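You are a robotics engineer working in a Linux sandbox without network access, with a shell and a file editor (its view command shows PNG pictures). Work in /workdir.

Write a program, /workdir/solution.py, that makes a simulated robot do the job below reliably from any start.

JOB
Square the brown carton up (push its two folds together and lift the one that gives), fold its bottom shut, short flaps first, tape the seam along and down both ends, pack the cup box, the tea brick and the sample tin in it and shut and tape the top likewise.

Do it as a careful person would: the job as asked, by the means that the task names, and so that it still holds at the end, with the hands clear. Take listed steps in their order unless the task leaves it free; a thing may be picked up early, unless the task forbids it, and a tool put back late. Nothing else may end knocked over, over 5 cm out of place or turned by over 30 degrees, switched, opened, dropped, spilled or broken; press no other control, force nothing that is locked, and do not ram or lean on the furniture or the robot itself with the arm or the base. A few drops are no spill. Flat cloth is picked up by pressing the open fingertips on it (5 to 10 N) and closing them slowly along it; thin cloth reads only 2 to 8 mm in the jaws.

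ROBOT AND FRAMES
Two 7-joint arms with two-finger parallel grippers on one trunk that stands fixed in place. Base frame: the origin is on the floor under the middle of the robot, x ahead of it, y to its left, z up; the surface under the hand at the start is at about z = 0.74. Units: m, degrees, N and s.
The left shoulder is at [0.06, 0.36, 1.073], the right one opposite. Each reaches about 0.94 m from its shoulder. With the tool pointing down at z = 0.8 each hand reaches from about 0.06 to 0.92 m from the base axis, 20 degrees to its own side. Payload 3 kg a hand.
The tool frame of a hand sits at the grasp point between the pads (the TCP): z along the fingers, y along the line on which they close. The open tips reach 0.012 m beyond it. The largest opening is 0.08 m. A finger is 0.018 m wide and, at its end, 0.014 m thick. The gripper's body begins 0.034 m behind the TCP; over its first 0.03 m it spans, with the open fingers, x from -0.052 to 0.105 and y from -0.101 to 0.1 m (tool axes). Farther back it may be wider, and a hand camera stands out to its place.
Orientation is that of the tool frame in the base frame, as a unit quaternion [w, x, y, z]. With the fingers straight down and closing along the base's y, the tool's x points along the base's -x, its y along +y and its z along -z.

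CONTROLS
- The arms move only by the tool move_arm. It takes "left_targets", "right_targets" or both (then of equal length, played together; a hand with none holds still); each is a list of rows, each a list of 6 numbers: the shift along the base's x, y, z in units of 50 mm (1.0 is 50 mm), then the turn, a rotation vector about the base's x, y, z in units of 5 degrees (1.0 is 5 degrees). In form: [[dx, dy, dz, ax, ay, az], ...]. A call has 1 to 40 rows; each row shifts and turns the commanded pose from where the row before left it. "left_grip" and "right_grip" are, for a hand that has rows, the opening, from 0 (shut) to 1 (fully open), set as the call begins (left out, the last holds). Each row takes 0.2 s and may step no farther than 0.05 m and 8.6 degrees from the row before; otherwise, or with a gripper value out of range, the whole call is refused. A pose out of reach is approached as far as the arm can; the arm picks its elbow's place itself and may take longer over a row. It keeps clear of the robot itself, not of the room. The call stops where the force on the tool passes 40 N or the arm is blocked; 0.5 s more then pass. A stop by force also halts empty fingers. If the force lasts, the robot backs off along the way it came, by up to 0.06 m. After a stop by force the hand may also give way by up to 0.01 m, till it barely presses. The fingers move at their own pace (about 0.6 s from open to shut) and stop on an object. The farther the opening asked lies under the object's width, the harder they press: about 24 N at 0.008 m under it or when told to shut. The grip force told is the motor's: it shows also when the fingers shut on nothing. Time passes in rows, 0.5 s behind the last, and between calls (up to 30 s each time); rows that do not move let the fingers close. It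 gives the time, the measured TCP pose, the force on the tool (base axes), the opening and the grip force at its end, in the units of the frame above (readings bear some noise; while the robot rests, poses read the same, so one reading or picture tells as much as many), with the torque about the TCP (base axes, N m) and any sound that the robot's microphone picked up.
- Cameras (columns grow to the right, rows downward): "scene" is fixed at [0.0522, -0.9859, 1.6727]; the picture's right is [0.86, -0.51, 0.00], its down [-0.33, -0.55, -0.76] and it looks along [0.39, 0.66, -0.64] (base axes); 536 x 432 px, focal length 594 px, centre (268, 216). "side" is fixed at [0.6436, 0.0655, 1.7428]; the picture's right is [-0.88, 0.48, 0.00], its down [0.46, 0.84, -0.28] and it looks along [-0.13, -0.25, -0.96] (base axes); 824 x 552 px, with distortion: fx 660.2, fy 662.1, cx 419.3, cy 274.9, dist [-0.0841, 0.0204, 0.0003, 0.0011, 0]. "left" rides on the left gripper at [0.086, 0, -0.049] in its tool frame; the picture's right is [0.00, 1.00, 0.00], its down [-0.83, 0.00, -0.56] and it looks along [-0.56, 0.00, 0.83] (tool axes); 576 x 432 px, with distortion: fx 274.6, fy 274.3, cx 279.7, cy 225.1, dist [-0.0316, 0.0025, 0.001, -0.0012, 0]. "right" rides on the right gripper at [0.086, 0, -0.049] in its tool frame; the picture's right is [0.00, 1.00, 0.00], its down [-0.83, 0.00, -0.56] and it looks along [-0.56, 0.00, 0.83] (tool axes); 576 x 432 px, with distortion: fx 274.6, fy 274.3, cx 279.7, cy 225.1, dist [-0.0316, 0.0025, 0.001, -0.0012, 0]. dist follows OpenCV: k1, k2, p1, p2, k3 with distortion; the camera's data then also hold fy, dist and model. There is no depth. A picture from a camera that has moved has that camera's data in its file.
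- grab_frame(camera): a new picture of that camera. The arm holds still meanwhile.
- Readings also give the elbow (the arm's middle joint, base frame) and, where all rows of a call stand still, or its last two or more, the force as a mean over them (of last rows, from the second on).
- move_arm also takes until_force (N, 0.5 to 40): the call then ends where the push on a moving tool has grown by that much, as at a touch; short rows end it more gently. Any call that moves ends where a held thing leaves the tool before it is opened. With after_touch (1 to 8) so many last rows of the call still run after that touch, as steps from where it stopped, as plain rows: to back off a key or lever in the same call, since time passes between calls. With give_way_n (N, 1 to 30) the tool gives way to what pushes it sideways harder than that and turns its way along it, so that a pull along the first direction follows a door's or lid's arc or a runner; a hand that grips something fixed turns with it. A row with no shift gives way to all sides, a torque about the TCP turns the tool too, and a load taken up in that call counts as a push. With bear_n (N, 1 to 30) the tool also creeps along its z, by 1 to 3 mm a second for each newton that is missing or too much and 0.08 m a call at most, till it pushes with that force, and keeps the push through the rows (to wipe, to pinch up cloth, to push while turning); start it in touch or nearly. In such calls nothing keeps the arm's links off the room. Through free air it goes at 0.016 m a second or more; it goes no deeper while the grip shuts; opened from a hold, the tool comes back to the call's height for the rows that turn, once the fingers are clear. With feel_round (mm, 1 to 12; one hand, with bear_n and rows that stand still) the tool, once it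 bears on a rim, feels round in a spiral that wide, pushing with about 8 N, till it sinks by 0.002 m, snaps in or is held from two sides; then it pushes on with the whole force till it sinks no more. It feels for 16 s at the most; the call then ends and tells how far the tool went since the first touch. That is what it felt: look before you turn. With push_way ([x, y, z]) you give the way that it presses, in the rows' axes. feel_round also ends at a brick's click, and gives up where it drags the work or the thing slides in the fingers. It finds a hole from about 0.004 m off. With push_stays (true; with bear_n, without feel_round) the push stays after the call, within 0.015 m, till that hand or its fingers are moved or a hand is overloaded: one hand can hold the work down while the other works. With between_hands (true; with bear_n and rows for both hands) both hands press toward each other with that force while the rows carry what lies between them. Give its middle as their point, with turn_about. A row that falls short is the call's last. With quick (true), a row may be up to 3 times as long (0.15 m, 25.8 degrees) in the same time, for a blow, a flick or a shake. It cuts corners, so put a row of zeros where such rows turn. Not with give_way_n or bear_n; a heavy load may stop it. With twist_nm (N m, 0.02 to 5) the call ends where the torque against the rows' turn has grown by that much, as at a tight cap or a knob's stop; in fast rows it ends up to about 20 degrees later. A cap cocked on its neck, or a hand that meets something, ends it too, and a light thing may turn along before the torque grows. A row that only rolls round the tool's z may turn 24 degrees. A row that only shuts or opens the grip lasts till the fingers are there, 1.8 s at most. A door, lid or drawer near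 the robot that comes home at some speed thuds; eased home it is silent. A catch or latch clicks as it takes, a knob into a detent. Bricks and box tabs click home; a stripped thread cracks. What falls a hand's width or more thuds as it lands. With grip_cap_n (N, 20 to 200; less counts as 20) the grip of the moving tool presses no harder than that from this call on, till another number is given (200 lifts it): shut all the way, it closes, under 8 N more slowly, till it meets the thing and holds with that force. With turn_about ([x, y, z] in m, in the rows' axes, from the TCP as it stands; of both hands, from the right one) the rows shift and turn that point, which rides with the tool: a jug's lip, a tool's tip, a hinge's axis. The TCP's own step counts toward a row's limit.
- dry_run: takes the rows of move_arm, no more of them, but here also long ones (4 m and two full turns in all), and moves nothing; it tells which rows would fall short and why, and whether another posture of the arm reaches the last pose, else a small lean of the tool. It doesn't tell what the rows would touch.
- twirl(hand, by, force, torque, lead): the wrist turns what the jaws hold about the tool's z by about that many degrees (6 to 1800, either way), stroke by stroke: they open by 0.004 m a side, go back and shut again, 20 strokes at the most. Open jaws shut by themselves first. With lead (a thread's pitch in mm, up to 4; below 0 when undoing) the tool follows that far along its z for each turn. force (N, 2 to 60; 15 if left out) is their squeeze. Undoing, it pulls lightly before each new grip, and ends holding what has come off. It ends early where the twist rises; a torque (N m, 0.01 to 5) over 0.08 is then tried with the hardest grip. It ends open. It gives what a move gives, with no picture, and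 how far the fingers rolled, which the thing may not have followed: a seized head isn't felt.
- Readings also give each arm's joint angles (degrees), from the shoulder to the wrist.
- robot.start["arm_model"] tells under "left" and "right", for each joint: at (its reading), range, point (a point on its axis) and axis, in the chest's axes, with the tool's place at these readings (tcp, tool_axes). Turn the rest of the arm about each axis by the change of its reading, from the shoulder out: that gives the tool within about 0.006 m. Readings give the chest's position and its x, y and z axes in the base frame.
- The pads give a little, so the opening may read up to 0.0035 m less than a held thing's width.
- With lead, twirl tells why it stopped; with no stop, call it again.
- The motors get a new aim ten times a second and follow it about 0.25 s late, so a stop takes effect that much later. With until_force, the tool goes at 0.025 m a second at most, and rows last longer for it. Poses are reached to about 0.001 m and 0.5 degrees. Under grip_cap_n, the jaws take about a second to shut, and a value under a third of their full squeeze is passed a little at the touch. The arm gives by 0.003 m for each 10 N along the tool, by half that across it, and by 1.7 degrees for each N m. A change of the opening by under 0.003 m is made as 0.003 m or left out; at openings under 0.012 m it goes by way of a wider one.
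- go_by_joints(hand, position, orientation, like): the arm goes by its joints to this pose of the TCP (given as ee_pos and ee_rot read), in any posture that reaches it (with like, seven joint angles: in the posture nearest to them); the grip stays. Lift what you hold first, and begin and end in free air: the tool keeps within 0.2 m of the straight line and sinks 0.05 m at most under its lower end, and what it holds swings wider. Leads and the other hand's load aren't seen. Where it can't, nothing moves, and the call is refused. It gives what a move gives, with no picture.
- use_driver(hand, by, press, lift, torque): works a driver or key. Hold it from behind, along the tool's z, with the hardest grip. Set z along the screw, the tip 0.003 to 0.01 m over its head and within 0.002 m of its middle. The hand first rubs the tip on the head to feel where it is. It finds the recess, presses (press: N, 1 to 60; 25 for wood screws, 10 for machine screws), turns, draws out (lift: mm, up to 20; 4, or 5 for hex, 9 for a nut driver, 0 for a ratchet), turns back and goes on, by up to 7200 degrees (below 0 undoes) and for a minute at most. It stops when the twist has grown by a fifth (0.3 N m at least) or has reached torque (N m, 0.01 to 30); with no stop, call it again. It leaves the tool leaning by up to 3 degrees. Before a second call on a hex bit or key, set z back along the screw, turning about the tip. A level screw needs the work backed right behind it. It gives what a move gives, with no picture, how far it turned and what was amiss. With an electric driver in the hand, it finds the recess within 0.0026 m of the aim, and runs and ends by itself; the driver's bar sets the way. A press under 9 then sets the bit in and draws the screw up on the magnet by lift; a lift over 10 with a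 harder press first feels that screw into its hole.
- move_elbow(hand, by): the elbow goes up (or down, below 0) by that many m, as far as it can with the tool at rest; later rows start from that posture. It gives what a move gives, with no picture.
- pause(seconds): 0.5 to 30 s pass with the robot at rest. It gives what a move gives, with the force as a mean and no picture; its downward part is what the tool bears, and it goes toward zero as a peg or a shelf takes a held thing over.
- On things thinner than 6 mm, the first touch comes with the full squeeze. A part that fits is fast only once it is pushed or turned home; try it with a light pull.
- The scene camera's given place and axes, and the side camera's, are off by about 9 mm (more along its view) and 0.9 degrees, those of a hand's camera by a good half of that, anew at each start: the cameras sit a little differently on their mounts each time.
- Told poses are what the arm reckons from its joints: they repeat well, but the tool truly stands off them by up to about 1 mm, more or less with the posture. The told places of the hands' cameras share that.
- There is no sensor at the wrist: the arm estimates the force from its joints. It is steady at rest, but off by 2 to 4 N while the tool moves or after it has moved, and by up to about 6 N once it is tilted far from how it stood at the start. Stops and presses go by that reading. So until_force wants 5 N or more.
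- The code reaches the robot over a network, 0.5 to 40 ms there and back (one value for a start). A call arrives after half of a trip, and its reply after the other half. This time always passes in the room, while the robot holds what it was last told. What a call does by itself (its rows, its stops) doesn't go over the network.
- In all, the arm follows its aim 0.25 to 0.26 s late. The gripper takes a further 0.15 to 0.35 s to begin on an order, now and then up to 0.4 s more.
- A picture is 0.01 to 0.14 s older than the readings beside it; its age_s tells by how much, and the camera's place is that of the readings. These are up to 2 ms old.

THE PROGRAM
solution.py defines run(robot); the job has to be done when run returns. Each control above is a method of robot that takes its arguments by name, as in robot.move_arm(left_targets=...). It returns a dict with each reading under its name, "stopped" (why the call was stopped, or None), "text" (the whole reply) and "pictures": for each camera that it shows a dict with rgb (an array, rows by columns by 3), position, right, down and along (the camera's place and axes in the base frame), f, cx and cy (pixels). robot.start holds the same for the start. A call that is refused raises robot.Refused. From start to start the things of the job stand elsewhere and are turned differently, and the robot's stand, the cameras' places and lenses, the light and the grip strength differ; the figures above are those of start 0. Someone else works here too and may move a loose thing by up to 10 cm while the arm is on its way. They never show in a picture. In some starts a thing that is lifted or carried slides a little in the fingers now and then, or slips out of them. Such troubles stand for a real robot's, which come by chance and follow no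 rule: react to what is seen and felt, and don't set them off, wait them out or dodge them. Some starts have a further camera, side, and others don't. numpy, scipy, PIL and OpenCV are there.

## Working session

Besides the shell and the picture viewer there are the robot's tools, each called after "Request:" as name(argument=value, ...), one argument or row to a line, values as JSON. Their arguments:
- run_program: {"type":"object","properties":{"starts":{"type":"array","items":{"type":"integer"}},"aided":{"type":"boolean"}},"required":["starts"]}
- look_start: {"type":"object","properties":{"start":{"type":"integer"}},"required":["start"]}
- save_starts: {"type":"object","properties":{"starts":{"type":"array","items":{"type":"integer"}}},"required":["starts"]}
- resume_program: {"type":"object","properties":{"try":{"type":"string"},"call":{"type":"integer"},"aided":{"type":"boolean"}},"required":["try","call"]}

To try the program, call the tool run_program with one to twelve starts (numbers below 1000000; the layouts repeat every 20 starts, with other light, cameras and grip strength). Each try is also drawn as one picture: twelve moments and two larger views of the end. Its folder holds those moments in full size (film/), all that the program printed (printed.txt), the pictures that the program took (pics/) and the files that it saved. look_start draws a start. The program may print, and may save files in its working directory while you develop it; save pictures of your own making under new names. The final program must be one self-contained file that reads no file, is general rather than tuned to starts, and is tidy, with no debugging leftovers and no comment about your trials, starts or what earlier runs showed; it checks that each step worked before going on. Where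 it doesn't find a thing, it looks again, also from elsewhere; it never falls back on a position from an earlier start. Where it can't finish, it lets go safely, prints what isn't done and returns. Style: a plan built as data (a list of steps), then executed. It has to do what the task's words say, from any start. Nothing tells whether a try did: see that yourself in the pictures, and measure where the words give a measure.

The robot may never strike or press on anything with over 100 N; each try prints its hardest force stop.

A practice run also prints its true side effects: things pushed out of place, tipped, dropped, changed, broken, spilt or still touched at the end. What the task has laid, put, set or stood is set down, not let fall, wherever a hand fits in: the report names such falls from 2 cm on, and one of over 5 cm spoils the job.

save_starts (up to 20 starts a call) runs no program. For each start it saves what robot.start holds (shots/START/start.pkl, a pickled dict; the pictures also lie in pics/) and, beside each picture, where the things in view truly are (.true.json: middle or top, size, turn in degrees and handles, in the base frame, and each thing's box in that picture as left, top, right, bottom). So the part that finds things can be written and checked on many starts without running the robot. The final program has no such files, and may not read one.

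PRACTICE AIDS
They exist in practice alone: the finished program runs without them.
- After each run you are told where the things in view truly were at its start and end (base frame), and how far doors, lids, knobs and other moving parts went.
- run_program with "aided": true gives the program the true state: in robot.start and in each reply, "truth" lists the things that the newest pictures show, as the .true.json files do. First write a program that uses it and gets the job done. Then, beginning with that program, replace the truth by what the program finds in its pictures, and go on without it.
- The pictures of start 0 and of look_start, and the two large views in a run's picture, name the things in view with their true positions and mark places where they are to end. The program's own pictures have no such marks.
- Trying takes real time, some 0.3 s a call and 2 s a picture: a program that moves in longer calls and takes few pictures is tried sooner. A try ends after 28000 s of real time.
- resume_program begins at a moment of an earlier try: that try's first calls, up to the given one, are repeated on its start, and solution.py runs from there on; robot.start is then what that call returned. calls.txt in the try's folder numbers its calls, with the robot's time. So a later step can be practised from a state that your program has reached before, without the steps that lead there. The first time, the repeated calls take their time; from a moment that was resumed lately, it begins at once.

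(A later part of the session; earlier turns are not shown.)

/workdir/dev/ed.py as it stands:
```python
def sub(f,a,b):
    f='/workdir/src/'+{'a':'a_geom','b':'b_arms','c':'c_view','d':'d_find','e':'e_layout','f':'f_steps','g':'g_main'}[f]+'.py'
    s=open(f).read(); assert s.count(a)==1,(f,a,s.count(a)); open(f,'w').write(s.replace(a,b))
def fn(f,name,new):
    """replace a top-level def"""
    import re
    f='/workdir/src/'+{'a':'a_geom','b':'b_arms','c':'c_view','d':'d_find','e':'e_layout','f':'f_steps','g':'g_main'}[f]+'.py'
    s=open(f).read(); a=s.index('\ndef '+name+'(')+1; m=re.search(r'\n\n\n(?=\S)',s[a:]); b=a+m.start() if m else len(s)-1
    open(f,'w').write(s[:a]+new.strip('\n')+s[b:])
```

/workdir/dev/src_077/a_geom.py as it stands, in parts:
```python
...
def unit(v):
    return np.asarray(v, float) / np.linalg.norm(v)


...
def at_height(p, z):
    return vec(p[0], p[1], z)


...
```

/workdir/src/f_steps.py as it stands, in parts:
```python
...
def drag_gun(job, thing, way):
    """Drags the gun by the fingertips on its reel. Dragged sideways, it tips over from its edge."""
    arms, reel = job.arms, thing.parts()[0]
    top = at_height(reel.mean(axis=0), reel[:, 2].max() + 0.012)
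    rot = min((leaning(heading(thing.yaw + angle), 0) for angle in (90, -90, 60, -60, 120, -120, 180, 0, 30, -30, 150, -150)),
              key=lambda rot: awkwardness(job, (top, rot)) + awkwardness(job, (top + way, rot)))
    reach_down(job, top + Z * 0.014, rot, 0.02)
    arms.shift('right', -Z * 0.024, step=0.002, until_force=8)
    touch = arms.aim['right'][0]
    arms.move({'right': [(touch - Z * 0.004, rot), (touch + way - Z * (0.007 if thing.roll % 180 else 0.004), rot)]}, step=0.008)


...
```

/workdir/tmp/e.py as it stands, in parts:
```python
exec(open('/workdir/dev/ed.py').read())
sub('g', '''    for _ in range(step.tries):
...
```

```bash
cd /workdir && cat src/g_main.py; cat dev/hook.py; cat dev/x_drop.py; cat dv.py
```

```text
# ------------------------------------------------------------------------------------- the plan


@dataclass
class Step:
    text: str
    action: callable
    check: callable = None          # looks whether it worked; without one, the action has looked itself
    tries: int = 3


def looks(yaw, *size, **flaps):
    return partial(carton_is, shape=box(*size, **flaps), yaw=yaw)


def packing(name, colour, way):
    return Step(f'pack the {name}', partial(pack, name=name, way=way),
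                partial(is_packed, name=name, colour=colour), tries=6)


def taping(face, height):
    return Step(f'tape the {face}', partial(tape, height=height), partial(is_taped, height=height), tries=7)


PLAN = [
    Step('survey the table', survey),
    Step('make room for the carton', park_goods, room_is_made, tries=6),
    Step('lay the flat carton ready', lay_ready),
    Step('square the carton up', square_up, is_square, tries=5),
    Step('stand it bottom up',
         partial(roll, way=1, half=OUTER[0] / 2, heights=(0.0735, 0.1255), grasp=(-0.015, 0.04), lean=45, yaw=-90),
         looks(-90, *OUTER, HIGH, short=0, long=0)),
    Step('fold the short bottom flaps', fold_short_bottom, looks(-90, *OUTER, HIGH, long=0)),
    Step('turn its seam away from the robot', swing_round, looks(0, *OUTER, HIGH, long=0)),
    Step('fold the long bottom flaps', partial(fold_long, hinge=HIGH, start=0), looks(0, *OUTER, HIGH, long=52)),
    Step('set it for taping the bottom', partial(twist, spot='taping', yaw=TAPING_YAW, height=HIGH),
         looks(TAPING_YAW, *OUTER, HIGH, long=52)),
    taping('bottom', HIGH),
    Step('have the tape gun out of the way', tidy_gun, tries=5),
    Step('set it straight', partial(twist, spot='work', yaw=0, height=HIGH), looks(0, *OUTER, HIGH + 0.002)),
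    Step('roll it onto its end', partial(roll, way=-1, half=OUTER[1] / 2, heights=(0.092, 0.104), grasp=(-0.005, 0.048)),
         looks(0, HIGH + 0.002, OUTER[1], OUTER[0])),
    Step('roll it upright', partial(roll, way=-1, half=OUTER[1] / 2, heights=(0.104, 0.092), grasp=(-0.012, 0.035)),
         looks(0, *OUTER, LOW, short=0, long=0)),
    Step('open its top wide', splay, looks(0, *OUTER, LOW, short=0, long=-56)),
    packing('cup box', 'blue', [(0.019, 0.875, 180, 0), (0.034, 0.872, 180, 0), (0.034, 0.816, 180, 0)]),
    packing('tea brick', 'lit cream', [(0, 0.875, 140, 0), (0, 0.872, 90, 0), (0, 0.822, 90, 0)]),
    packing('sample tin', 'green', [(-0.046, 0.878, 0, 15), (-0.063, 0.875, 0, 24), (-0.063, 0.853, 0, 24),
                                    (-0.068, 0.84, 0, 15), (-0.068, 0.823, 0, 15)]),
    Step('fold the short top flaps', fold_short_top, goods_are_covered),
    Step('fold the long top flaps', partial(fold_long, hinge=LOW, start=-60), looks(0, *OUTER, LOW, long=48)),
    Step('set it for taping the top', partial(twist, spot='taping', yaw=TAPING_YAW, height=LOW),
         looks(TAPING_YAW, *OUTER, LOW, long=48)),
    taping('top', LOW),
    Step('have the tape gun at its place', tidy_gun),
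]


def withdraw(job):
    """Lifts the hands clear, puts back what one of them holds, and opens them."""
    arms = job.arms
    if arms.load and arms.load[1] == 'carton':
        arms.load = None
    for hand in HANDS:
        with suppress(Failed):
            if not arms.load:
                arms.grip(hand, min(arms.opening(hand) + 0.012, 0.08))
            arms.go(hand, at_height(arms.aim[hand][0], np.clip(arms.aim[hand][0][2] + 0.12, 1.0, 1.2)), step=0.025)
    name = arms.load and arms.load[1]
    with suppress(Failed):
        if name == 'tape gun':
            put_gun_back(job)
        elif name:
            set_down(job, name, job.things[name])


def carry_out(job, step):
    """Tries the step till it is seen to have worked. Tells whether it has."""
    troubles = Failed, ValueError, job.arms.robot.Refused       # a ValueError comes from a picture that shows too little
    for _ in range(step.tries):
        try:
            step.action(job)
            if step.check is None:
                return True
        except troubles as trouble:
            print(f'{step.text}: {trouble}')
            if isinstance(trouble, Slipped):
                job.things[trouble.name].quality = 0
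            withdraw(job)
        try:
            if step.check is not None and step.check(job):
                return True
        except troubles as trouble:
            print(f'{step.text}: {trouble}')
            break
    return False


def run(robot):
    job = Job(Arms(robot))
    for index, step in enumerate(PLAN):
        if not carry_out(job, step):
            withdraw(job)
            print('Not done:', '; '.join(left.text for left in PLAN[index:]))
            return
    print('All steps are done.')


# ================================================================= DEV HOOK
import pickle, base64, time, traceback
np.set_printoptions(precision=3, suppress=True, linewidth=200)
LOG = open('log.txt', 'w')
def log(*a): LOG.write(' '.join(map(str, a)) + '\n'); LOG.flush()
class Proxy:
    def __init__(s, r, n=0):
        s._r = r; s.start = r.start; s.Refused = r.Refused; s.n = n; s.truth = {}; s.last = r.start; s.fresh = {}; s.job = None
    def __getattr__(s, k):
        f = getattr(s._r, k)
        def call(**kw):
            o = f(**kw); s.n += 1; s.last = o
            for t in o.get('truth') or []:
                b = s.truth.get(t['name'])
                if b and 'centre' in t and 'now' not in t and t['name'] in GOODS and np.linalg.norm(np.subtract(t['centre'], b['centre'])) > 0.006 and not (s.job and s.job.arms.load):
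                    log('  MOVED', t['name'], np.array(b['centre']), np.array(t['centre']), t['yaw'], t['tilt'])
            for t in o.get('truth') or []: s.truth[t['name']] = t; s.fresh[t['name']] = t
            if k == 'grab_frame':
                log(f'   .{s.n} pic {kw["camera"]}')
            else:
                hs = [h for h in HANDS if h + '_targets' in kw or kw.get('hand') == h] or HANDS
                log(f'   .{s.n} {o["clock"]:.0f}s {k[:4]}', *[f"{h[0]}{np.array(o[h+'_ee_pos'])} F{np.round(o[h+'_wrist_force']).astype(int)} g{o[h+'_grip_width']*1000:.0f} q{np.round(o[h+'_joint angles']).astype(int)}" for h in hs], (o.get('stopped') or '')[:70].replace('stopped in ', ''), o.get('heard') or '', changed(o), gun_note(s, o) if 'right' in hs else '')
            return o
        return call
def gun_note(P, o):
    t = [t for t in o.get('truth') or [] if t['name'] == 'red tape gun']
    if not t or not 0.012 < o['right_grip_width'] < 0.03: return ''
    w, *xyz = o['right_ee_rot']; R = Rotation.from_quat([*xyz, w]).as_matrix() @ HAND_ON_GUN.T
    d = (vec(*t[0]['centre']) - o['right_ee_pos']) @ R + GUN_GRIP - vec(-0.1415, 0.0505, 0)
    return 'GUN%s tilt%d/%d G%.0f' % (np.round(d * 1000).astype(int), t[0]['tilt'], np.degrees(np.arccos(R[2, 2])), o['right_grip_force'])
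def angles(o):
    T = {t['name']: t for t in o.get('truth') or []} if 'clock' in o else o
    return ' '.join(''.join(w[0] for w in k.split()[2:]) + '=%d' % t['now'] for k, t in sorted(T.items()) if 'now' in t and 'carton' in k and abs(t['now']) > 1.5 and 'back wall' not in k and 'left wall' not in k)
def true_carton(T, flat):
    g = lambda n: vec(*T['brown carton' + n]['centre'])
    if flat and 'brown carton' in T: return g('') + heading(T['brown carton']['yaw']) * 0.07, T['brown carton']['yaw']
    for a, b in ((' left wall', ' right wall'), ('', ' back wall')):
        if 'brown carton' + a in T and 'brown carton' + b in T and 'centre' in T['brown carton' + a]:
            d = g(b) - g(a)
            if np.hypot(*d[:2]) > 0.1: return (g(a) + g(b)) / 2, yaw_of(d)
    return None
_see = see_carton
def see_carton(job, *variants):
    P = job.arms.robot; P.fresh = {}; t0 = time.process_time()
    try:
        return _see(job, *variants)
    finally:
        c = job.carton; tc = true_carton(P.fresh, not variants[0].joints)
        log('  SEE carton %.3f %.3f %.1f' % (c.x, c.y, c.yaw), 'q%.2f' % c.quality, np.round(c.joints), 'err', None if tc is None else (np.round((c.place - tc[0])[:2] * 1000, 1), round(wrap(c.yaw - tc[1], 90), 1)), angles(P.fresh), 'cpu %.1f' % (time.process_time() - t0))
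_locate = locate
def locate(views, variants, *a):
    f = _locate(views, variants, *a)
    log('    locate', variants[0].colours[0], None if f is None else '%.4f %.4f %.1f q%.2f %s' % (f.x, f.y, f.yaw, f.quality, np.round(f.joints)))
    return f
_thing = see_thing
def see_thing(job, name, *a):
    c = _thing(job, name, *a); t = job.arms.robot.truth.get('red tape gun' if 'gun' in name else name)
    if t:
        p = vec(*t['centre']) - ('gun' in name) * turn(Z, t['yaw']) @ vec(-0.1415, 0.0505, 0)
        log('  SEE', name, 'q%.2f' % c.quality, 'err', np.round((c.place - p)[:2] * 1000, 1), round(wrap(c.yaw - t['yaw'], c.period), 1), 'tilt', t['tilt'])
    return c
_hw = handle_width
def handle_width(view):
    w = _hw(view); log('  CHECK handle %.1f' % (w * 1000)); return w
_tc = tape_contrast
def tape_contrast(*a):
    c = _tc(*a); log('  CHECK tape top %d tail' % (100 * c[:16].min()), ' '.join('%d' % v for v in c[18:] * 100)); return c
_as = area_shown
def area_shown(job, views, colour, *a):
    c = _as(job, views, colour, *a); log('  CHECK', colour, '%.1f' % (c * 1e4)); return c
def dump(job, index):
    th = lambda t: None if t is None else (t.x, t.y, t.yaw, t.size, t.joints)
    L = job.layout
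    S = {k: v for k, v in vars(job).items() if k not in ('arms', 'things', 'layout', 'gun_rest', 'table')}
    pickle.dump(dict(index=index, n=job.arms.robot.n, rest=S, things={k: th(t) for k, t in job.things.items()}, gun=th(job.gun_rest), aim=job.arms.aim,
                     table=job.table and vars(job.table), layout=L and (L.work, L.taping, th(L.flat), L.needed)), open(f'state_{index}.pkl', 'wb'))
def restore(job, S):
    mv = lambda t, v: None if v is None else replace(t.moved(v[:2], v[2]), quality=1)
    S['rest'].pop('held', 0)
    vars(job).update(S['rest']); job.table = Table.__new__(Table); job.table.__init__(~S['table']['taken'] & (GRID[..., 0] >= S['table']['edge'])); job.arms.aim = S['aim']
    for k, v in S['things'].items():
        job.things[k] = mv(good(k, v[3]) if k in GOODS else gun() if 'gun' in k else flat_carton() if S['index'] < 4 else box(*OUTER, LOW), v)
    if S['index'] >= 4:
        ch = ALL[S['index'] - 1].raw
        shape = ch.keywords['shape'] if getattr(ch, 'func', 0) is carton_is else lying_tube(87) if S['index'] == 4 else box(*OUTER, HIGH + .002) if S['index'] in (10, 11) else box(*OUTER, LOW + .002) if S['index'] == 22 else box(*OUTER, LOW, long=-56) if S['index'] == 19 else box(*OUTER, LOW, short=0, long=-56)
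        job.things['carton'] = mv(shape, S['things']['carton'])
    job.gun_rest = mv(gun(), S['gun'] or S['things']['tape gun']); w, t, f, n = S['layout']; job.layout = Layout(w, t, mv(flat_carton(), f), n)
def wrap_step(index, step):
    action = step.action; step.raw = step.check
    def act(job, **kw):
        if job.arms.robot.at != index: dump(job, index)
        job.arms.robot.at = index
        log(f'STEP {index} {step.text} call {job.arms.robot.n} t={job.arms.reply["clock"]:.0f}')
        try: action(job, **kw)
        except Failed as e:
            log('  FAILED', e); raise
        except Exception:
            log('  FAILED Error', traceback.format_exc()); raise
        if index == 0: log('  layout', job.layout.work, job.layout.taping, 'edge', job.table.edge, {k: (round(t.x, 3), round(t.y, 3), round(t.yaw)) for k, t in job.things.items()})
    step.action = act
    check = step.check
    def chk(job):
        try: r = check(job)
        except Failed as e:
            log('  FAILED check', e); raise
        if not r: log('  FAILED check')
        return r
    if check: step.check = chk
_print = print
def print(*a):
    if str(a[0]).startswith('CHECK'): log(' ', *a)
    else: _print(*a)
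_run, _Job, ALL = run, Job, list(PLAN)
def run(robot):
    global Job
    S = pickle.loads(zlib.decompress(base64.b64decode(STATE))) if STATE else None
    P = Proxy(robot, S['n'] if S else 0); P.at = -1
    for i, s in enumerate(PLAN): wrap_step(i, s)
    del PLAN[STOP:]
    jobs = []
    def Job(arms):
        job = _Job(arms); jobs.append(job); P.job = job
        if S: restore(job, S)
        return job
    if S: del PLAN[:S['index']]
    try: _run(P)
    except Exception: log(traceback.format_exc()); print(traceback.format_exc()[-600:])
    if P.at == STOP - 1: dump(jobs[0], STOP)
    log('END call', P.n, P.last.get('clock'), angles(P.truth))
import zlib
_was = {}
def changed(o):
    out = []
    for w in angles(o).split():
        k, v = w.split('=')
        if abs(int(v) - _was.get(k, 0)) > 1: out.append(w); _was[k] = int(v)
    return ' '.join(out)
NDROP=5
def drop_test(job):
    arms=job.arms; rng=np.random.default_rng(int(job.gun_rest.x*1e6))
    for k in range(NDROP+1):
        for tries in range(6):
            try:
                tidy_gun(job)
                if np.linalg.norm(job.carton.place - job.layout.taping) > 0.02 or abs(wrap(job.carton.yaw - TAPING_YAW)) > 6:
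                    log('  CHECK do twist'); twist(job, 'taping', TAPING_YAW, HIGH); see_carton(job, job.carton)
                take_gun(job); break
            except Failed as e:
                log('  FAILED',e)
                if isinstance(e,Slipped): job.things['tape gun'].quality=0
                withdraw(job)
        else: print('gave up',k); return
        log('  CHECK took it',k,'call',arms.robot.n)
        if k==NDROP: break
        yaw=job.carton.yaw; back=rng.random()<.5; s=rng.uniform(0.1 if back else 0,0.8)
        along,across=(-0.1,-0.25) if back else (0.1,-0.22)
        p=job.carton.place+heading(yaw)*along+heading(yaw+90)*across+Z*(rng.choice([HIGH,LOW])+0.12)
        A=hand_for_gun(p,turn(Z,yaw)@turn(Y,40)@turn(X,90)); B=arms.aim['right']
        if back: A,B=tipped_gun(job.gun_rest,1.35,0.12),A
        mix=lambda s:(B[0]+(A[0]-B[0])*s,Rotation.from_rotvec(Rotation.from_matrix(A[1]@B[1].T).as_rotvec()*s).as_matrix()@B[1])
        try: arms.go('right',*mix(s))
        except Failed as e: log('  FAILED',e)
        arms.load=None
        log('  CHECK drop',back,'%.2f'%s,arms.aim['right'][0])
        with suppress(Failed): arms.go('right',*mix(s+.2),grip=0.08,step=.012,swing=3)
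        with suppress(Failed): arms.shift('right',-arms.aim['right'][1][:,2]*0.06)
        job.things['tape gun'].quality=0; withdraw(job)
    put_gun_back(job); print('recovered all')
_search=search
def search(job,name,variants):
    try: _search(job,name,variants)
    finally:
        t=job.things[name]; tr=job.arms.robot.truth.get('red tape gun')
        log('  SEE search %.3f %.3f yaw %.0f roll %d q%.2f'%(t.x,t.y,t.yaw,t.roll,t.quality),tr and (tr['centre'],tr['yaw'],tr['tilt']),'call',job.arms.robot.n)
def _tr(f):
    def g(job,*a): log('  CHECK do',f.__name__); return f(job,*a)
    return g
tip_gun_over,drag_gun,carry_gun_home=map(_tr,(tip_gun_over,drag_gun,carry_gun_home))
PLAN[9].action=drop_test; PLAN[9].check=None; PLAN[9].tries=1
#!/usr/bin/env python3
# dv.py [STOP] [RUN INDEX] : build dev solution; with RUN INDEX resume state
import sys,glob,zlib,base64,pickle,os,py_compile
a=sys.argv[1:]; stop=int(a[0]) if a else 99; st=''
if len(a)>2:
    d=sorted(glob.glob('/workdir/runs/'+a[1]+'*'))[-1]; raw=open(f'{d}/state_{a[2]}.pkl','rb').read(); st=base64.b64encode(zlib.compress(raw)).decode(); print(os.path.basename(d),'call',pickle.loads(raw)['n'])
s=''.join(open(f).read() for f in sorted(glob.glob('/workdir/src/*.py')))+open('/workdir/dev/hook.py').read()+f'STOP={stop}\nSTATE={st!r}\n'
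if os.environ.get('X'): s+=open(os.environ['X']).read()
open('/workdir/solution.py','w').write(s); py_compile.compile('/workdir/solution.py',doraise=True)
```

```bash
cd /workdir && cp -r src src_bak_081 && python3 - <<'E'
exec(open('/workdir/dev/ed.py').read())
sub('f',"top = at_height(reel.mean(axis=0), reel[:, 2].max() + 0.012)","top = at_height(reel.mean(axis=0), reel[:, 2].max() + 0.012) + unit(way) * 0.018")
E
grep -n "unit(way)" src/f_steps.py; X=dev/x_drop.py ./dv.py 10
```

```text
539:    top = at_height(reel.mean(axis=0), reel[:, 2].max() + 0.012) + unit(way) * 0.018
```

Request:
run_program(
  starts=[95,84,88,90,91,92],
  aided=true,
)

```text
start 95: the program ran to its end; ended at 888 s after 515 calls; force stops 0; side effects: none; picture: runs/082_start95/film.png
truly, at the start (base frame, m): brown carton middle [0.5, 0.001, 0.742], turned -93.0 degrees; cup box middle [0.567, 0.316, 0.762], turned -6.0 degrees; brown carton inside top [0.451, 0.004, 0.813], turned -93.0 degrees; tea brick middle [0.655, 0.188, 0.753], turned 141.0 degrees; sample tin middle [0.442, 0.283, 0.762], turned 162.0 degrees; brown carton back bottom flap middle [0.401, -0.133, 0.751], turned to 0.0 degrees (shut 90.0, open 0.0); small caddy middle [0.523, 0.415, 0.765], turned 90.0 degrees; brown carton front bottom flap middle [0.409, 0.007, 0.742], turned to 0.0 degrees (shut 90.0, open 0.0); brown carton left bottom flap middle [0.415, 0.037, 0.748], turned to 0.0 degrees (shut 90.0, open 0.0); celadon cup middle [0.445, 0.47, 0.755], turned 90.0 degrees; brown carton back wall middle [0.492, -0.138, 0.751], turned to 178.0 degrees (shut 90.0, open 0.0); brown carton left wall middle [0.502, 0.031, 0.748], turned to 2.0 degrees (shut 90.0, open 0.0);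 caddy stopper middle [0.523, 0.49, 0.751], turned 90.0 degrees; clay lid rest middle [0.37, 0.425, 0.753], turned 90.0 degrees; brown carton right wall middle [0.491, -0.169, 0.744], turned to 2.0 degrees (shut 90.0, open 0.0); celadon cup middle [0.445, 0.55, 0.755], turned 90.0 degrees
truly, at the end (base frame, m): brown carton middle [0.518, -0.097, 0.866], turned 27.0 degrees; cup box middle [0.567, 0.316, 0.762], turned -6.0 degrees; brown carton inside top [0.485, -0.033, 0.916], turned 27.0 degrees; tea brick middle [0.659, 0.247, 0.753], turned 180.0 degrees; sample tin middle [0.442, 0.283, 0.762], turned 162.0 degrees; red tape gun middle [0.571, -0.361, 0.769], turned -1.0 degrees; brown carton back bottom flap middle [0.471, 0.009, 0.945], turned to 50.2 degrees (shut 90.0, open 0.0); brown carton right bottom flap middle [0.546, 0.0, 0.918], turned to 90.3 degrees (shut 90.0, open 0.0); brown carton front bottom flap middle [0.505, -0.073, 0.945], turned to 49.6 degrees (shut 90.0, open 0.0); low tasting cup middle [0.48, -0.61, 0.754], turned 90.0 degrees; brown carton left bottom flap middle [0.43, -0.063, 0.918], turned to 90.3 degrees (shut 90.0, open 0.0); brown carton back wall middle [0.458, 0.034, 0.866], turned to 92.8 degrees (shut 90.0, open 0.0); brown carton front top flap middle [0.518, -0.097, 0.775], turned to 0.9 degrees (shut 90.0, open 0.0); brown carton left wall middle [0.397, -0.078, 0.866], turned to 87.2 degrees (shut 90.0, open 0.0); brown carton right wall middle [0.579, 0.015, 0.866], turned to 87.2 degrees (shut 90.0, open 0.0); brown carton left top flap middle [0.398, -0.078, 0.779], turned to 0.4 degrees (shut 90.0, open 0.0)
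truly, parts that move: brown carton back bottom flap turns from 90 (shut) to 0 (open) degrees: 0 at the start, 0 to 86.2 on the way, 50.2 at the end; brown carton front bottom flap turns from 90 (shut) to 0 (open) degrees: 0 at the start, 0 to 85.3 on the way, 49.6 at the end; brown carton left bottom flap turns from 90 (shut) to 0 (open) degrees: 0 at the start, 0 to 149.8 on the way, 90.3 at the end; brown carton back wall turns from 90 (shut) to 0 (open) degrees: 178 at the start, 45 to 178 on the way, 92.8 at the end; brown carton left wall turns from 90 (shut) to 0 (open) degrees: 2 at the start, 2 to 135 on the way, 87.2 at the end; brown carton right wall turns from 90 (shut) to 0 (open) degrees: 2 at the start, 2 to 135 on the way, 87.2 at the end; brown carton right bottom flap turns from 90 (shut) to 0 (open) degrees: -0 at the start, -0 to 149.9 on the way, 90.3 at the end; brown carton back top flap turns from 90 (shut) to 0 (open) degrees: 0 at the start, 0 to 1.5 on the way, 0.5 at the end
recovered all
All steps are done.

start 84: the program ran to its end; ended at 1072 s after 599 calls; force stops 0; side effects: none; picture: runs/082_start84/film.png
truly, at the start (base frame, m): brown carton middle [0.436, -0.173, 0.742], turned -62.0 degrees; cup box middle [0.354, 0.088, 0.762], turned -161.0 degrees; brown carton inside top [0.392, -0.196, 0.813], turned -62.0 degrees; tea brick middle [0.478, 0.023, 0.753], turned 61.0 degrees; sample tin middle [0.589, 0.126, 0.762], turned 29.0 degrees; brown carton back wall middle [0.501, -0.296, 0.751], turned to 178.0 degrees (shut 90.0, open 0.0); brown carton back bottom flap middle [0.421, -0.339, 0.751], turned to 0.0 degrees (shut 90.0, open 0.0); brown carton back top flap middle [0.582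, -0.253, 0.751], turned to 0.0 degrees (shut 90.0, open 0.0); brown carton right bottom flap middle [0.438, -0.364, 0.744], turned to -0.0 degrees (shut 90.0, open 0.0); brown carton left wall middle [0.421, -0.146, 0.748], turned to 2.0 degrees (shut 90.0, open 0.0); brown carton front bottom flap middle [0.355, -0.216, 0.742], turned to 0.0 degrees (shut 90.0, open 0.0); brown carton left bottom flap middle [0.344, -0.187, 0.748], turned to 0.0 degrees (shut 90.0, open 0.0); brown carton front top flap middle [0.516, -0.13, 0.742], turned to 0.0 degrees (shut 90.0, open 0.0); brown carton left top flap middle [0.499, -0.105, 0.748], turned to 0.0 degrees (shut 90.0, open 0.0); small caddy middle [0.523, 0.265, 0.765], turned 90.0 degrees; celadon strainer middle [0.605, 0.295, 0.752], turned 90.0 degrees
truly, at the end (base frame, m): brown carton middle [0.513, -0.093, 0.866], turned 27.0 degrees; cup box middle [0.402, 0.197, 0.762], turned 180.0 degrees; brown carton inside top [0.481, -0.029, 0.916], turned 27.0 degrees; tea brick middle [0.634, 0.195, 0.753], turned 0.0 degrees; sample tin middle [0.718, 0.121, 0.762], turned 103.0 degrees; red tape gun middle [0.522, -0.529, 0.769], turned 16.0 degrees; low tasting cup middle [0.48, -0.76, 0.754], turned 90.0 degrees; brown carton right bottom flap middle [0.542, 0.004, 0.918], turned to 90.7 degrees (shut 90.0, open 0.0); brown carton back bottom flap middle [0.466, 0.013, 0.945], turned to 50.3 degrees (shut 90.0, open 0.0); brown carton right wall middle [0.574, 0.019, 0.866], turned to 87.2 degrees (shut 90.0, open 0.0); leaflet middle [0.854, 0.23, 0.873], turned -90.0 degrees; low tasting cup middle [0.48, -0.835, 0.754], turned 90.0 degrees; celadon strainer middle [0.605, 0.295, 0.752], turned 90.0 degrees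; small caddy middle [0.523, 0.265, 0.765], turned 90.0 degrees; bamboo scoop middle [0.673, 0.34, 0.747], turned -90.0 degrees; celadon pitcher middle [0.605, 0.39, 0.766], turned -90.0 degrees
truly, parts that move: brown carton back wall turns from 90 (shut) to 0 (open) degrees: 178 at the start, 45 to 178 on the way, 92.8 at the end; brown carton back bottom flap turns from 90 (shut) to 0 (open) degrees: 0 at the start, -0.3 to 86.1 on the way, 50.3 at the end; brown carton back top flap turns from 90 (shut) to 0 (open) degrees: 0 at the start, -0.1 to 3.2 on the way, 1.7 at the end; brown carton right bottom flap turns from 90 (shut) to 0 (open) degrees: -0 at the start, -0 to 150.3 on the way, 90.7 at the end; brown carton left wall turns from 90 (shut) to 0 (open) degrees: 2 at the start, 2 to 135 on the way, 87.2 at the end; brown carton front bottom flap turns from 90 (shut) to 0 (open) degrees: 0 at the start, -0.3 to 87.2 on the way, 51 at the end; brown carton left bottom flap turns from 90 (shut) to 0 (open) degrees: 0 at the start, 0 to 150 on the way, 90.5 at the end; brown carton front top flap turns from 90 (shut) to 0 (open) degrees: 0 at the start, -3.3 to 0.4 on the way, -1.1 at the end
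recovered all
All steps are done.

start 88: the program ran to its end; ended at 1339 s after 786 calls; force stops 0; side effects: none; picture: runs/082_start88/film.png
truly, at the start (base frame, m): brown carton middle [0.483, 0.077, 0.742], turned -83.0 degrees; cup box middle [0.354, 0.256, 0.762], turned 41.0 degrees; brown carton inside top [0.434, 0.07, 0.813], turned -83.0 degrees; tea brick middle [0.471, 0.273, 0.753], turned 115.0 degrees; sample tin middle [0.657, 0.276, 0.762], turned -41.0 degrees; small caddy middle [0.523, 0.415, 0.765], turned 90.0 degrees; caddy stopper middle [0.523, 0.49, 0.751], turned 90.0 degrees; celadon cup middle [0.445, 0.47, 0.755], turned 90.0 degrees; celadon strainer middle [0.605, 0.445, 0.752], turned 90.0 degrees; celadon pitcher middle [0.605, 0.54, 0.766], turned -90.0 degrees; celadon cup middle [0.445, 0.55, 0.755], turned 90.0 degrees; clay lid rest middle [0.37, 0.425, 0.753], turned 90.0 degrees; celadon cup middle [0.37, 0.51, 0.755], turned 90.0 degrees; bamboo scoop middle [0.673, 0.49, 0.747], turned -90.0 degrees; brown carton back bottom flap middle [0.41, -0.074, 0.751], turned to 0.0 degrees (shut 90.0, open 0.0); brown carton back wall middle [0.501, -0.062, 0.751], turned to 178.0 degrees (shut 90.0, open 0.0)
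truly, at the end (base frame, m): brown carton middle [0.518, -0.097, 0.866], turned 27.0 degrees; cup box middle [0.354, 0.256, 0.762], turned 41.0 degrees; tea brick middle [0.471, 0.273, 0.753], turned 115.0 degrees; sample tin middle [0.657, 0.276, 0.762], turned -41.0 degrees; red tape gun middle [0.478, -0.408, 0.769], turned -1.0 degrees; low tasting cup middle [0.48, -0.61, 0.754], turned 90.0 degrees; low tasting cup middle [0.48, -0.685, 0.754], turned 90.0 degrees; brown carton front bottom flap middle [0.506, -0.073, 0.945], turned to 49.6 degrees (shut 90.0, open 0.0); brown carton left wall middle [0.398, -0.078, 0.866], turned to 87.6 degrees (shut 90.0, open 0.0); brown carton left bottom flap middle [0.43, -0.063, 0.918], turned to 90.3 degrees (shut 90.0, open 0.0); brown carton back bottom flap middle [0.471, 0.009, 0.945], turned to 50.4 degrees (shut 90.0, open 0.0); brown carton front top flap middle [0.518, -0.097, 0.775], turned to 0.3 degrees (shut 90.0, open 0.0); brown carton left top flap middle [0.398, -0.078, 0.779], turned to -0.0 degrees (shut 90.0, open 0.0); tall aroma cup middle [0.48, -0.76, 0.765], turned 90.0 degrees; small caddy middle [0.523, 0.415, 0.765], turned 90.0 degrees; brown carton right wall middle [0.579, 0.014, 0.866], turned to 87.6 degrees (shut 90.0, open 0.0)
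truly, parts that move: brown carton back bottom flap turns from 90 (shut) to 0 (open) degrees: 0 at the start, -0.5 to 86.1 on the way, 50.4 at the end; brown carton back wall turns from 90 (shut) to 0 (open) degrees: 178 at the start, 45 to 178 on the way, 92.4 at the end; brown carton left bottom flap turns from 90 (shut) to 0 (open) degrees: 0 at the start, 0 to 149.6 on the way, 90.3 at the end; brown carton right bottom flap turns from 90 (shut) to 0 (open) degrees: -0 at the start, -0 to 149.2 on the way, 90.1 at the end; brown carton left wall turns from 90 (shut) to 0 (open) degrees: 2 at the start, 2 to 135 on the way, 87.6 at the end; brown carton front bottom flap turns from 90 (shut) to 0 (open) degrees: 0 at the start, 0 to 85 on the way, 49.6 at the end; brown carton right wall turns from 90 (shut) to 0 (open) degrees: 2 at the start, 2 to 135 on the way, 87.6 at the end; brown carton left top flap turns from 90 (shut) to 0 (open) degrees: 0 at the start, 0 to 0 on the way, -0 at the end
recovered all
All steps are done.

start 90: the program ran to its end; ended at 1330 s after 744 calls; force stops 0; side effects: none; picture: runs/082_start90/film.png
truly, at the start (base frame, m): brown carton middle [0.517, -0.262, 0.742], turned -91.0 degrees; cup box middle [0.328, 0.006, 0.762], turned -3.0 degrees; brown carton inside top [0.468, -0.261, 0.813], turned -91.0 degrees; tea brick middle [0.51, 0.041, 0.753], turned -78.0 degrees; sample tin middle [0.609, -0.065, 0.762], turned 31.0 degrees; brown carton back bottom flap middle [0.424, -0.401, 0.751], turned to 0.0 degrees (shut 90.0, open 0.0); brown carton back wall middle [0.515, -0.402, 0.751], turned to 178.0 degrees (shut 90.0, open 0.0); brown carton front bottom flap middle [0.426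, -0.261, 0.742], turned to 0.0 degrees (shut 90.0, open 0.0); brown carton left bottom flap middle [0.43, -0.231, 0.748], turned to 0.0 degrees (shut 90.0, open 0.0); small caddy middle [0.473, 0.215, 0.765], turned 90.0 degrees; brown carton back top flap middle [0.607, -0.403, 0.751], turned to 0.0 degrees (shut 90.0, open 0.0); brown carton left wall middle [0.518, -0.232, 0.748], turned to 2.0 degrees (shut 90.0, open 0.0); red tape gun middle [0.52, -0.601, 0.769], turned 5.0 degrees; celadon strainer middle [0.555, 0.245, 0.752], turned 90.0 degrees; brown carton front top flap middle [0.609, -0.263, 0.742], turned to 0.0 degrees (shut 90.0, open 0.0); brown carton left top flap middle [0.605, -0.233, 0.748], turned to 0.0 degrees (shut 90.0, open 0.0)
truly, at the end (base frame, m): brown carton middle [0.518, -0.097, 0.866], turned 27.0 degrees; cup box middle [0.32, 0.012, 0.762], turned -2.0 degrees; brown carton inside top [0.485, -0.033, 0.916], turned 27.0 degrees; tea brick middle [0.352, 0.116, 0.753], turned -90.0 degrees; sample tin middle [0.616, 0.169, 0.762], turned 75.0 degrees; red tape gun middle [0.52, -0.6, 0.769], turned 5.0 degrees; low tasting cup middle [0.43, -0.81, 0.754], turned 90.0 degrees; low tasting cup middle [0.43, -0.885, 0.754], turned 90.0 degrees; guest tray middle [0.62, -0.92, 0.749], turned -90.0 degrees; tall aroma cup middle [0.43, -0.96, 0.765], turned 90.0 degrees; celadon pitcher middle [0.555, 0.34, 0.766], turned -90.0 degrees; bamboo scoop middle [0.623, 0.29, 0.747], turned -90.0 degrees; caddy stopper middle [0.473, 0.29, 0.751], turned 90.0 degrees
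truly, parts that move: brown carton back bottom flap turns from 90 (shut) to 0 (open) degrees: 0 at the start, -0.7 to 85.7 on the way, 49.9 at the end; brown carton back wall turns from 90 (shut) to 0 (open) degrees: 178 at the start, 45 to 178 on the way, 92.8 at the end; brown carton front bottom flap turns from 90 (shut) to 0 (open) degrees: 0 at the start, 0 to 86.6 on the way, 50.5 at the end; brown carton left bottom flap turns from 90 (shut) to 0 (open) degrees: 0 at the start, 0 to 149.4 on the way, 90.3 at the end; brown carton back top flap turns from 90 (shut) to 0 (open) degrees: 0 at the start, -1 to 3.7 on the way, 0.5 at the end; brown carton left wall turns from 90 (shut) to 0 (open) degrees: 2 at the start, 2 to 135 on the way, 87.2 at the end; brown carton front top flap turns from 90 (shut) to 0 (open) degrees: 0 at the start, 0 to 2.2 on the way, 1 at the end; brown carton left top flap turns from 90 (shut) to 0 (open) degrees: 0 at the start, 0 to 0 on the way, 0 at the end
recovered all
All steps are done.

start 91: the program ran to its end; ended at 788 s after 498 calls; force stops 0; side effects: none; picture: runs/082_start91/film.png
truly, at the start (base frame, m): brown carton middle [0.501, -0.207, 0.742], turned -127.0 degrees; cup box middle [0.354, 0.072, 0.762], turned 87.0 degrees; brown carton inside top [0.461, -0.177, 0.813], turned -127.0 degrees; tea brick middle [0.503, -0.024, 0.753], turned 109.0 degrees; sample tin middle [0.626, -0.018, 0.762], turned 88.0 degrees; leaflet middle [0.804, 0.18, 0.873], turned -90.0 degrees; brown carton back top flap middle [0.489, -0.373, 0.751], turned to 0.0 degrees (shut 90.0, open 0.0); brown carton right top flap middle [0.468, -0.395, 0.744], turned to -0.0 degrees (shut 90.0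, open 0.0); leaflet middle [0.762, -0.331, 0.873], turned -88.0 degrees; red tape gun middle [0.465, -0.579, 0.769], turned 11.0 degrees; brown carton back wall middle [0.417, -0.318, 0.751], turned to 178.0 degrees (shut 90.0, open 0.0); celadon strainer middle [0.555, 0.245, 0.752], turned 90.0 degrees; brown carton front top flap middle [0.574, -0.262, 0.742], turned to 0.0 degrees (shut 90.0, open 0.0); brown carton right wall middle [0.398, -0.343, 0.744], turned to 2.0 degrees (shut 90.0, open 0.0); bamboo scoop middle [0.623, 0.29, 0.747], turned -90.0 degrees; brown carton left top flap middle [0.589, -0.235, 0.748], turned to 0.0 degrees (shut 90.0, open 0.0)
truly, at the end (base frame, m): brown carton middle [0.493, -0.098, 0.866], turned 27.0 degrees; cup box middle [0.373, 0.17, 0.762], turned 90.0 degrees; brown carton inside top [0.461, -0.034, 0.916], turned 27.0 degrees; tea brick middle [0.568, 0.143, 0.753], turned 0.0 degrees; sample tin middle [0.652, 0.145, 0.762], turned 148.0 degrees; brown carton front bottom flap middle [0.481, -0.074, 0.945], turned to 50.4 degrees (shut 90.0, open 0.0); celadon pitcher middle [0.555, 0.34, 0.766], turned -90.0 degrees
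truly, parts that move: brown carton back top flap turns from 90 (shut) to 0 (open) degrees: 0 at the start, 0 to 0.6 on the way, 0.3 at the end; brown carton right top flap turns from 90 (shut) to 0 (open) degrees: -0 at the start, -0 to -0 on the way, -0 at the end; brown carton back wall turns from 90 (shut) to 0 (open) degrees: 178 at the start, 45 to 178 on the way, 92.1 at the end; brown carton front top flap turns from 90 (shut) to 0 (open) degrees: 0 at the start, -0.1 to 0.5 on the way, 0.5 at the end; brown carton right wall turns from 90 (shut) to 0 (open) degrees: 2 at the start, 2 to 135 on the way, 87.9 at the end; brown carton left top flap turns from 90 (shut) to 0 (open) degrees: 0 at the start, 0 to 0 on the way, -0 at the end; brown carton back bottom flap turns from 90 (shut) to 0 (open) degrees: 0 at the start, -0.2 to 86.1 on the way, 50.3 at the end; brown carton right bottom flap turns from 90 (shut) to 0 (open) degrees: -0 at the start, -0 to 149.4 on the way, 90.3 at the end
gave up 4
All steps are done.

start 92: the program ran to its end; ended at 1471 s after 848 calls; force stops 0; side effects: none; picture: runs/082_start92/film.png
truly, at the start (base frame, m): brown carton middle [0.48, -0.124, 0.742], turned 12.0 degrees; cup box middle [0.399, 0.124, 0.762], turned 77.0 degrees; brown carton inside top [0.49, -0.172, 0.813], turned 12.0 degrees; tea brick middle [0.494, 0.164, 0.753], turned -94.0 degrees; sample tin middle [0.687, 0.106, 0.762], turned -46.0 degrees; brown carton left bottom flap middle [0.468, -0.216, 0.748], turned to 0.0 degrees (shut 90.0, open 0.0); brown carton front bottom flap middle [0.499, -0.213, 0.742], turned to 0.0 degrees (shut 90.0, open 0.0); red tape gun middle [0.536, -0.42, 0.769], turned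 24.0 degrees; brown carton left wall middle [0.45, -0.13, 0.748], turned to 2.0 degrees (shut 90.0, open 0.0); brown carton back bottom flap middle [0.635, -0.184, 0.751], turned to 0.0 degrees (shut 90.0, open 0.0); brown carton back wall middle [0.616, -0.095, 0.751], turned to 178.0 degrees (shut 90.0, open 0.0); small caddy middle [0.523, 0.365, 0.765], turned 90.0 degrees; brown carton left top flap middle [0.432, -0.045, 0.748], turned to 0.0 degrees (shut 90.0, open 0.0); brown carton back top flap middle [0.598, -0.006, 0.751], turned to 0.0 degrees (shut 90.0, open 0.0); brown carton front top flap middle [0.461, -0.035, 0.742], turned to 0.0 degrees (shut 90.0, open 0.0); celadon strainer middle [0.605, 0.395, 0.752], turned 90.0 degrees
truly, at the end (base frame, m): brown carton middle [0.52, -0.096, 0.866], turned 27.0 degrees; cup box middle [0.399, 0.22, 0.762], turned 0.0 degrees; brown carton inside top [0.488, -0.032, 0.916], turned 27.0 degrees; tea brick middle [0.572, 0.242, 0.753], turned -90.0 degrees; sample tin middle [0.719, 0.094, 0.762], turned 59.0 degrees; red tape gun middle [0.535, -0.422, 0.769], turned 24.0 degrees; brown carton back bottom flap middle [0.474, 0.01, 0.945], turned to 49.7 degrees (shut 90.0, open 0.0); low tasting cup middle [0.48, -0.66, 0.754], turned 90.0 degrees; brown carton right bottom flap middle [0.549, 0.0, 0.918], turned to 90.2 degrees (shut 90.0, open 0.0); brown carton front bottom flap middle [0.508, -0.072, 0.945], turned to 50.1 degrees (shut 90.0, open 0.0); brown carton back wall middle [0.461, 0.035, 0.866], turned to 92.8 degrees (shut 90.0, open 0.0); brown carton right wall middle [0.582, 0.015, 0.866], turned to 87.2 degrees (shut 90.0, open 0.0); brown carton left bottom flap middle [0.432,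 -0.062, 0.918], turned to 90.2 degrees (shut 90.0, open 0.0); low tasting cup middle [0.48, -0.735, 0.754], turned 90.0 degrees; brown carton left wall middle [0.4, -0.077, 0.866], turned to 87.2 degrees (shut 90.0, open 0.0); brown carton front top flap middle [0.52, -0.097, 0.775], turned to -0.3 degrees (shut 90.0, open 0.0)
truly, parts that move: brown carton left bottom flap turns from 90 (shut) to 0 (open) degrees: 0 at the start, 0 to 149.4 on the way, 90.2 at the end; brown carton front bottom flap turns from 90 (shut) to 0 (open) degrees: 0 at the start, 0 to 85.8 on the way, 50.1 at the end; brown carton left wall turns from 90 (shut) to 0 (open) degrees: 2 at the start, 2 to 135 on the way, 87.2 at the end; brown carton back bottom flap turns from 90 (shut) to 0 (open) degrees: 0 at the start, -0.3 to 85.4 on the way, 49.7 at the end; brown carton back wall turns from 90 (shut) to 0 (open) degrees: 178 at the start, 45 to 178 on the way, 92.8 at the end; brown carton left top flap turns from 90 (shut) to 0 (open) degrees: 0 at the start, 0 to 0 on the way, 0 at the end; brown carton back top flap turns from 90 (shut) to 0 (open) degrees: 0 at the start, -0.1 to 6.5 on the way, 0.5 at the end; brown carton front top flap turns from 90 (shut) to 0 (open) degrees: 0 at the start, -6.8 to 0.5 on the way, -0.3 at the end
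recovered all
All steps are done.
```

```bash
cd /workdir; for s in 91; do grep -v '^   \.' runs/082_start$s/log.txt | sed -n '/STEP 9/,$p' | grep -v 'SEE carton\|locate card' | cut -c1-200; done; for s in 95 84 88 90 92; do echo $s $(grep -c 'do drag_gun' runs/082_start$s/log.txt) $(grep -c 'do tip_gun' runs/082_start$s/log.txt) $(grep -c FAILED runs/082_start$s/log.txt);  done;  for s in 95 84 88 90 91 92; do echo $s $(grep -c 'do drag_gun' runs/081_start$s/log.txt) $(grep -c 'do tip_gun' runs/081_start$s/log.txt) $(grep -c FAILED runs/081_start$s/log.txt); done
```

```text
STEP 9 tape the bottom call 145 t=262
    locate red 0.6141 -0.6024 10.7 q0.91 []
  SEE tape gun q0.91 err [ 0.5 -0.8] -0.3 tilt 0
  CHECK took it 0 call 154
  CHECK drop True 0.47 [ 0.424 -0.485  1.099]
    locate red or tape 0.2871 -0.3804 211.7 q0.75 []
  SEE search 0.287 -0.380 yaw 212 roll 0 q0.75 ([0.436, -0.349, 0.769], -148.0, 0) call 177
  CHECK do drag_gun
    locate red or tape 0.3387 -0.3298 211.5 q0.76 []
  SEE search 0.339 -0.330 yaw 211 roll 0 q0.76 ([0.487, -0.3, 0.769], -148.0, 0) call 198
  CHECK do carry_gun_home
    locate red or tape 0.6168 -0.6090 9.0 q0.77 []
  SEE search 0.617 -0.609 yaw 9 roll 0 q0.77 ([0.468, -0.58, 0.769], 9.0, 0) call 225
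    locate red 0.6165 -0.6071 9.6 q0.91 []
  SEE tape gun q0.91 err [0.9 0.6] 0.6 tilt 0
  CHECK took it 1 call 234
  CHECK drop True 0.52 [ 0.428 -0.497  1.091]
    locate red or tape 0.3994 -0.4558 216.4 q0.75 []
  SEE search 0.399 -0.456 yaw 216 roll 0 q0.75 ([0.545, -0.412, 0.769], -144.0, 0) call 258
  CHECK do drag_gun
    locate red or tape 0.3514 -0.4525 215.6 q0.69 []
  SEE search 0.351 -0.452 yaw 216 roll 0 q0.69 ([0.498, -0.412, 0.769], -144.0, 0) call 279
  CHECK do carry_gun_home
    locate red or tape 0.6785 -0.6041 355.8 q0.86 []
  SEE search 0.679 -0.604 yaw 356 roll 0 q0.86 ([0.539, -0.542, 0.769], -4.0, 0) call 306
    locate red 0.6768 -0.6032 355.9 q0.92 []
  SEE tape gun q0.92 err [ 0.2 -0.9] -0.1 tilt 0
  FAILED the tape gun slipped out of the fingers
    locate red or tape 0.6771 -0.5931 7.8 q0.84 []
  SEE search 0.677 -0.593 yaw 8 roll 0 q0.84 ([0.529, -0.561, 0.769], 8.0, 0) call 333
    locate red 0.6768 -0.5912 8.5 q0.91 []
  SEE tape gun q0.91 err [0.6 0.1] 0.5 tilt 0
  CHECK took it 2 call 342
  CHECK drop False 0.02 [ 0.535 -0.604  0.935]
    locate red or tape 0.6443 -0.6215 352.1 q0.75 []
  SEE search 0.644 -0.621 yaw 352 roll 0 q0.75 ([0.509, -0.552, 0.769], -8.0, 0) call 365
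    locate red 0.6429 -0.6213 352.2 q0.93 []
  SEE tape gun q0.93 err [0.9 0.4] 0.2 tilt 0
  CHECK took it 3 call 375
  CHECK drop False 0.75 [ 0.533 -0.331  1.071]
    locate red or tape 0.5742 -0.3408 233.1 q0.26 []
  SEE search 0.643 -0.621 yaw 352 roll 0 q0.00 ([0.702, -0.217, 0.817], -140.0, 90) call 398
  FAILED the tape gun was not found
    locate red or tape 0.5609 -0.3300 220.3 q0.26 []
  SEE search 0.643 -0.621 yaw 352 roll 0 q0.00 ([0.702, -0.217, 0.817], -140.0, 90) call 417
  FAILED the tape gun was not found
    locate red or tape 0.6022 -0.3472 238.5 q0.31 []
  SEE search 0.643 -0.621 yaw 352 roll 0 q0.00 ([0.702, -0.217, 0.817], -140.0, 90) call 436
  FAILED the tape gun was not found
    locate red or tape 0.5745 -0.3409 233.0 q0.24 []
  SEE search 0.643 -0.621 yaw 352 roll 0 q0.00 ([0.702, -0.217, 0.817], -140.0, 90) call 456
  FAILED the tape gun was not found
    locate red or tape 0.5605 -0.3306 220.7 q0.26 []
  SEE search 0.643 -0.621 yaw 352 roll 0 q0.00 ([0.702, -0.217, 0.817], -140.0, 90) call 475
  FAILED the tape gun was not found
    locate red or tape 0.6015 -0.3488 239.7 q0.32 []
  SEE search 0.643 -0.621 yaw 352 roll 0 q0.00 ([0.702, -0.217, 0.817], -140.0, 90) call 494
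  FAILED the tape gun was not found
END call 498 788.1 bbf=50 fbf=50 lbf=90 rbf=90 rw=87
95 6 2 0
84 5 0 1
88 16 12 4
90 13 6 2
92 17 12 4
95 11 6 3
84 6 0 1
88
90 5 0 0
91 5 1 6
92grep: runs/081_start88/log.txt: No such file or directory
grep: runs/081_start88/log.txt: No such file or directory
grep: runs/081_start88/log.txt: No such file or directory
grep: runs/081_start92/log.txt: No such file or directory
grep: runs/081_start92/log.txt: No such file or directory
grep: runs/081_start92/log.txt: No such file or directory
```

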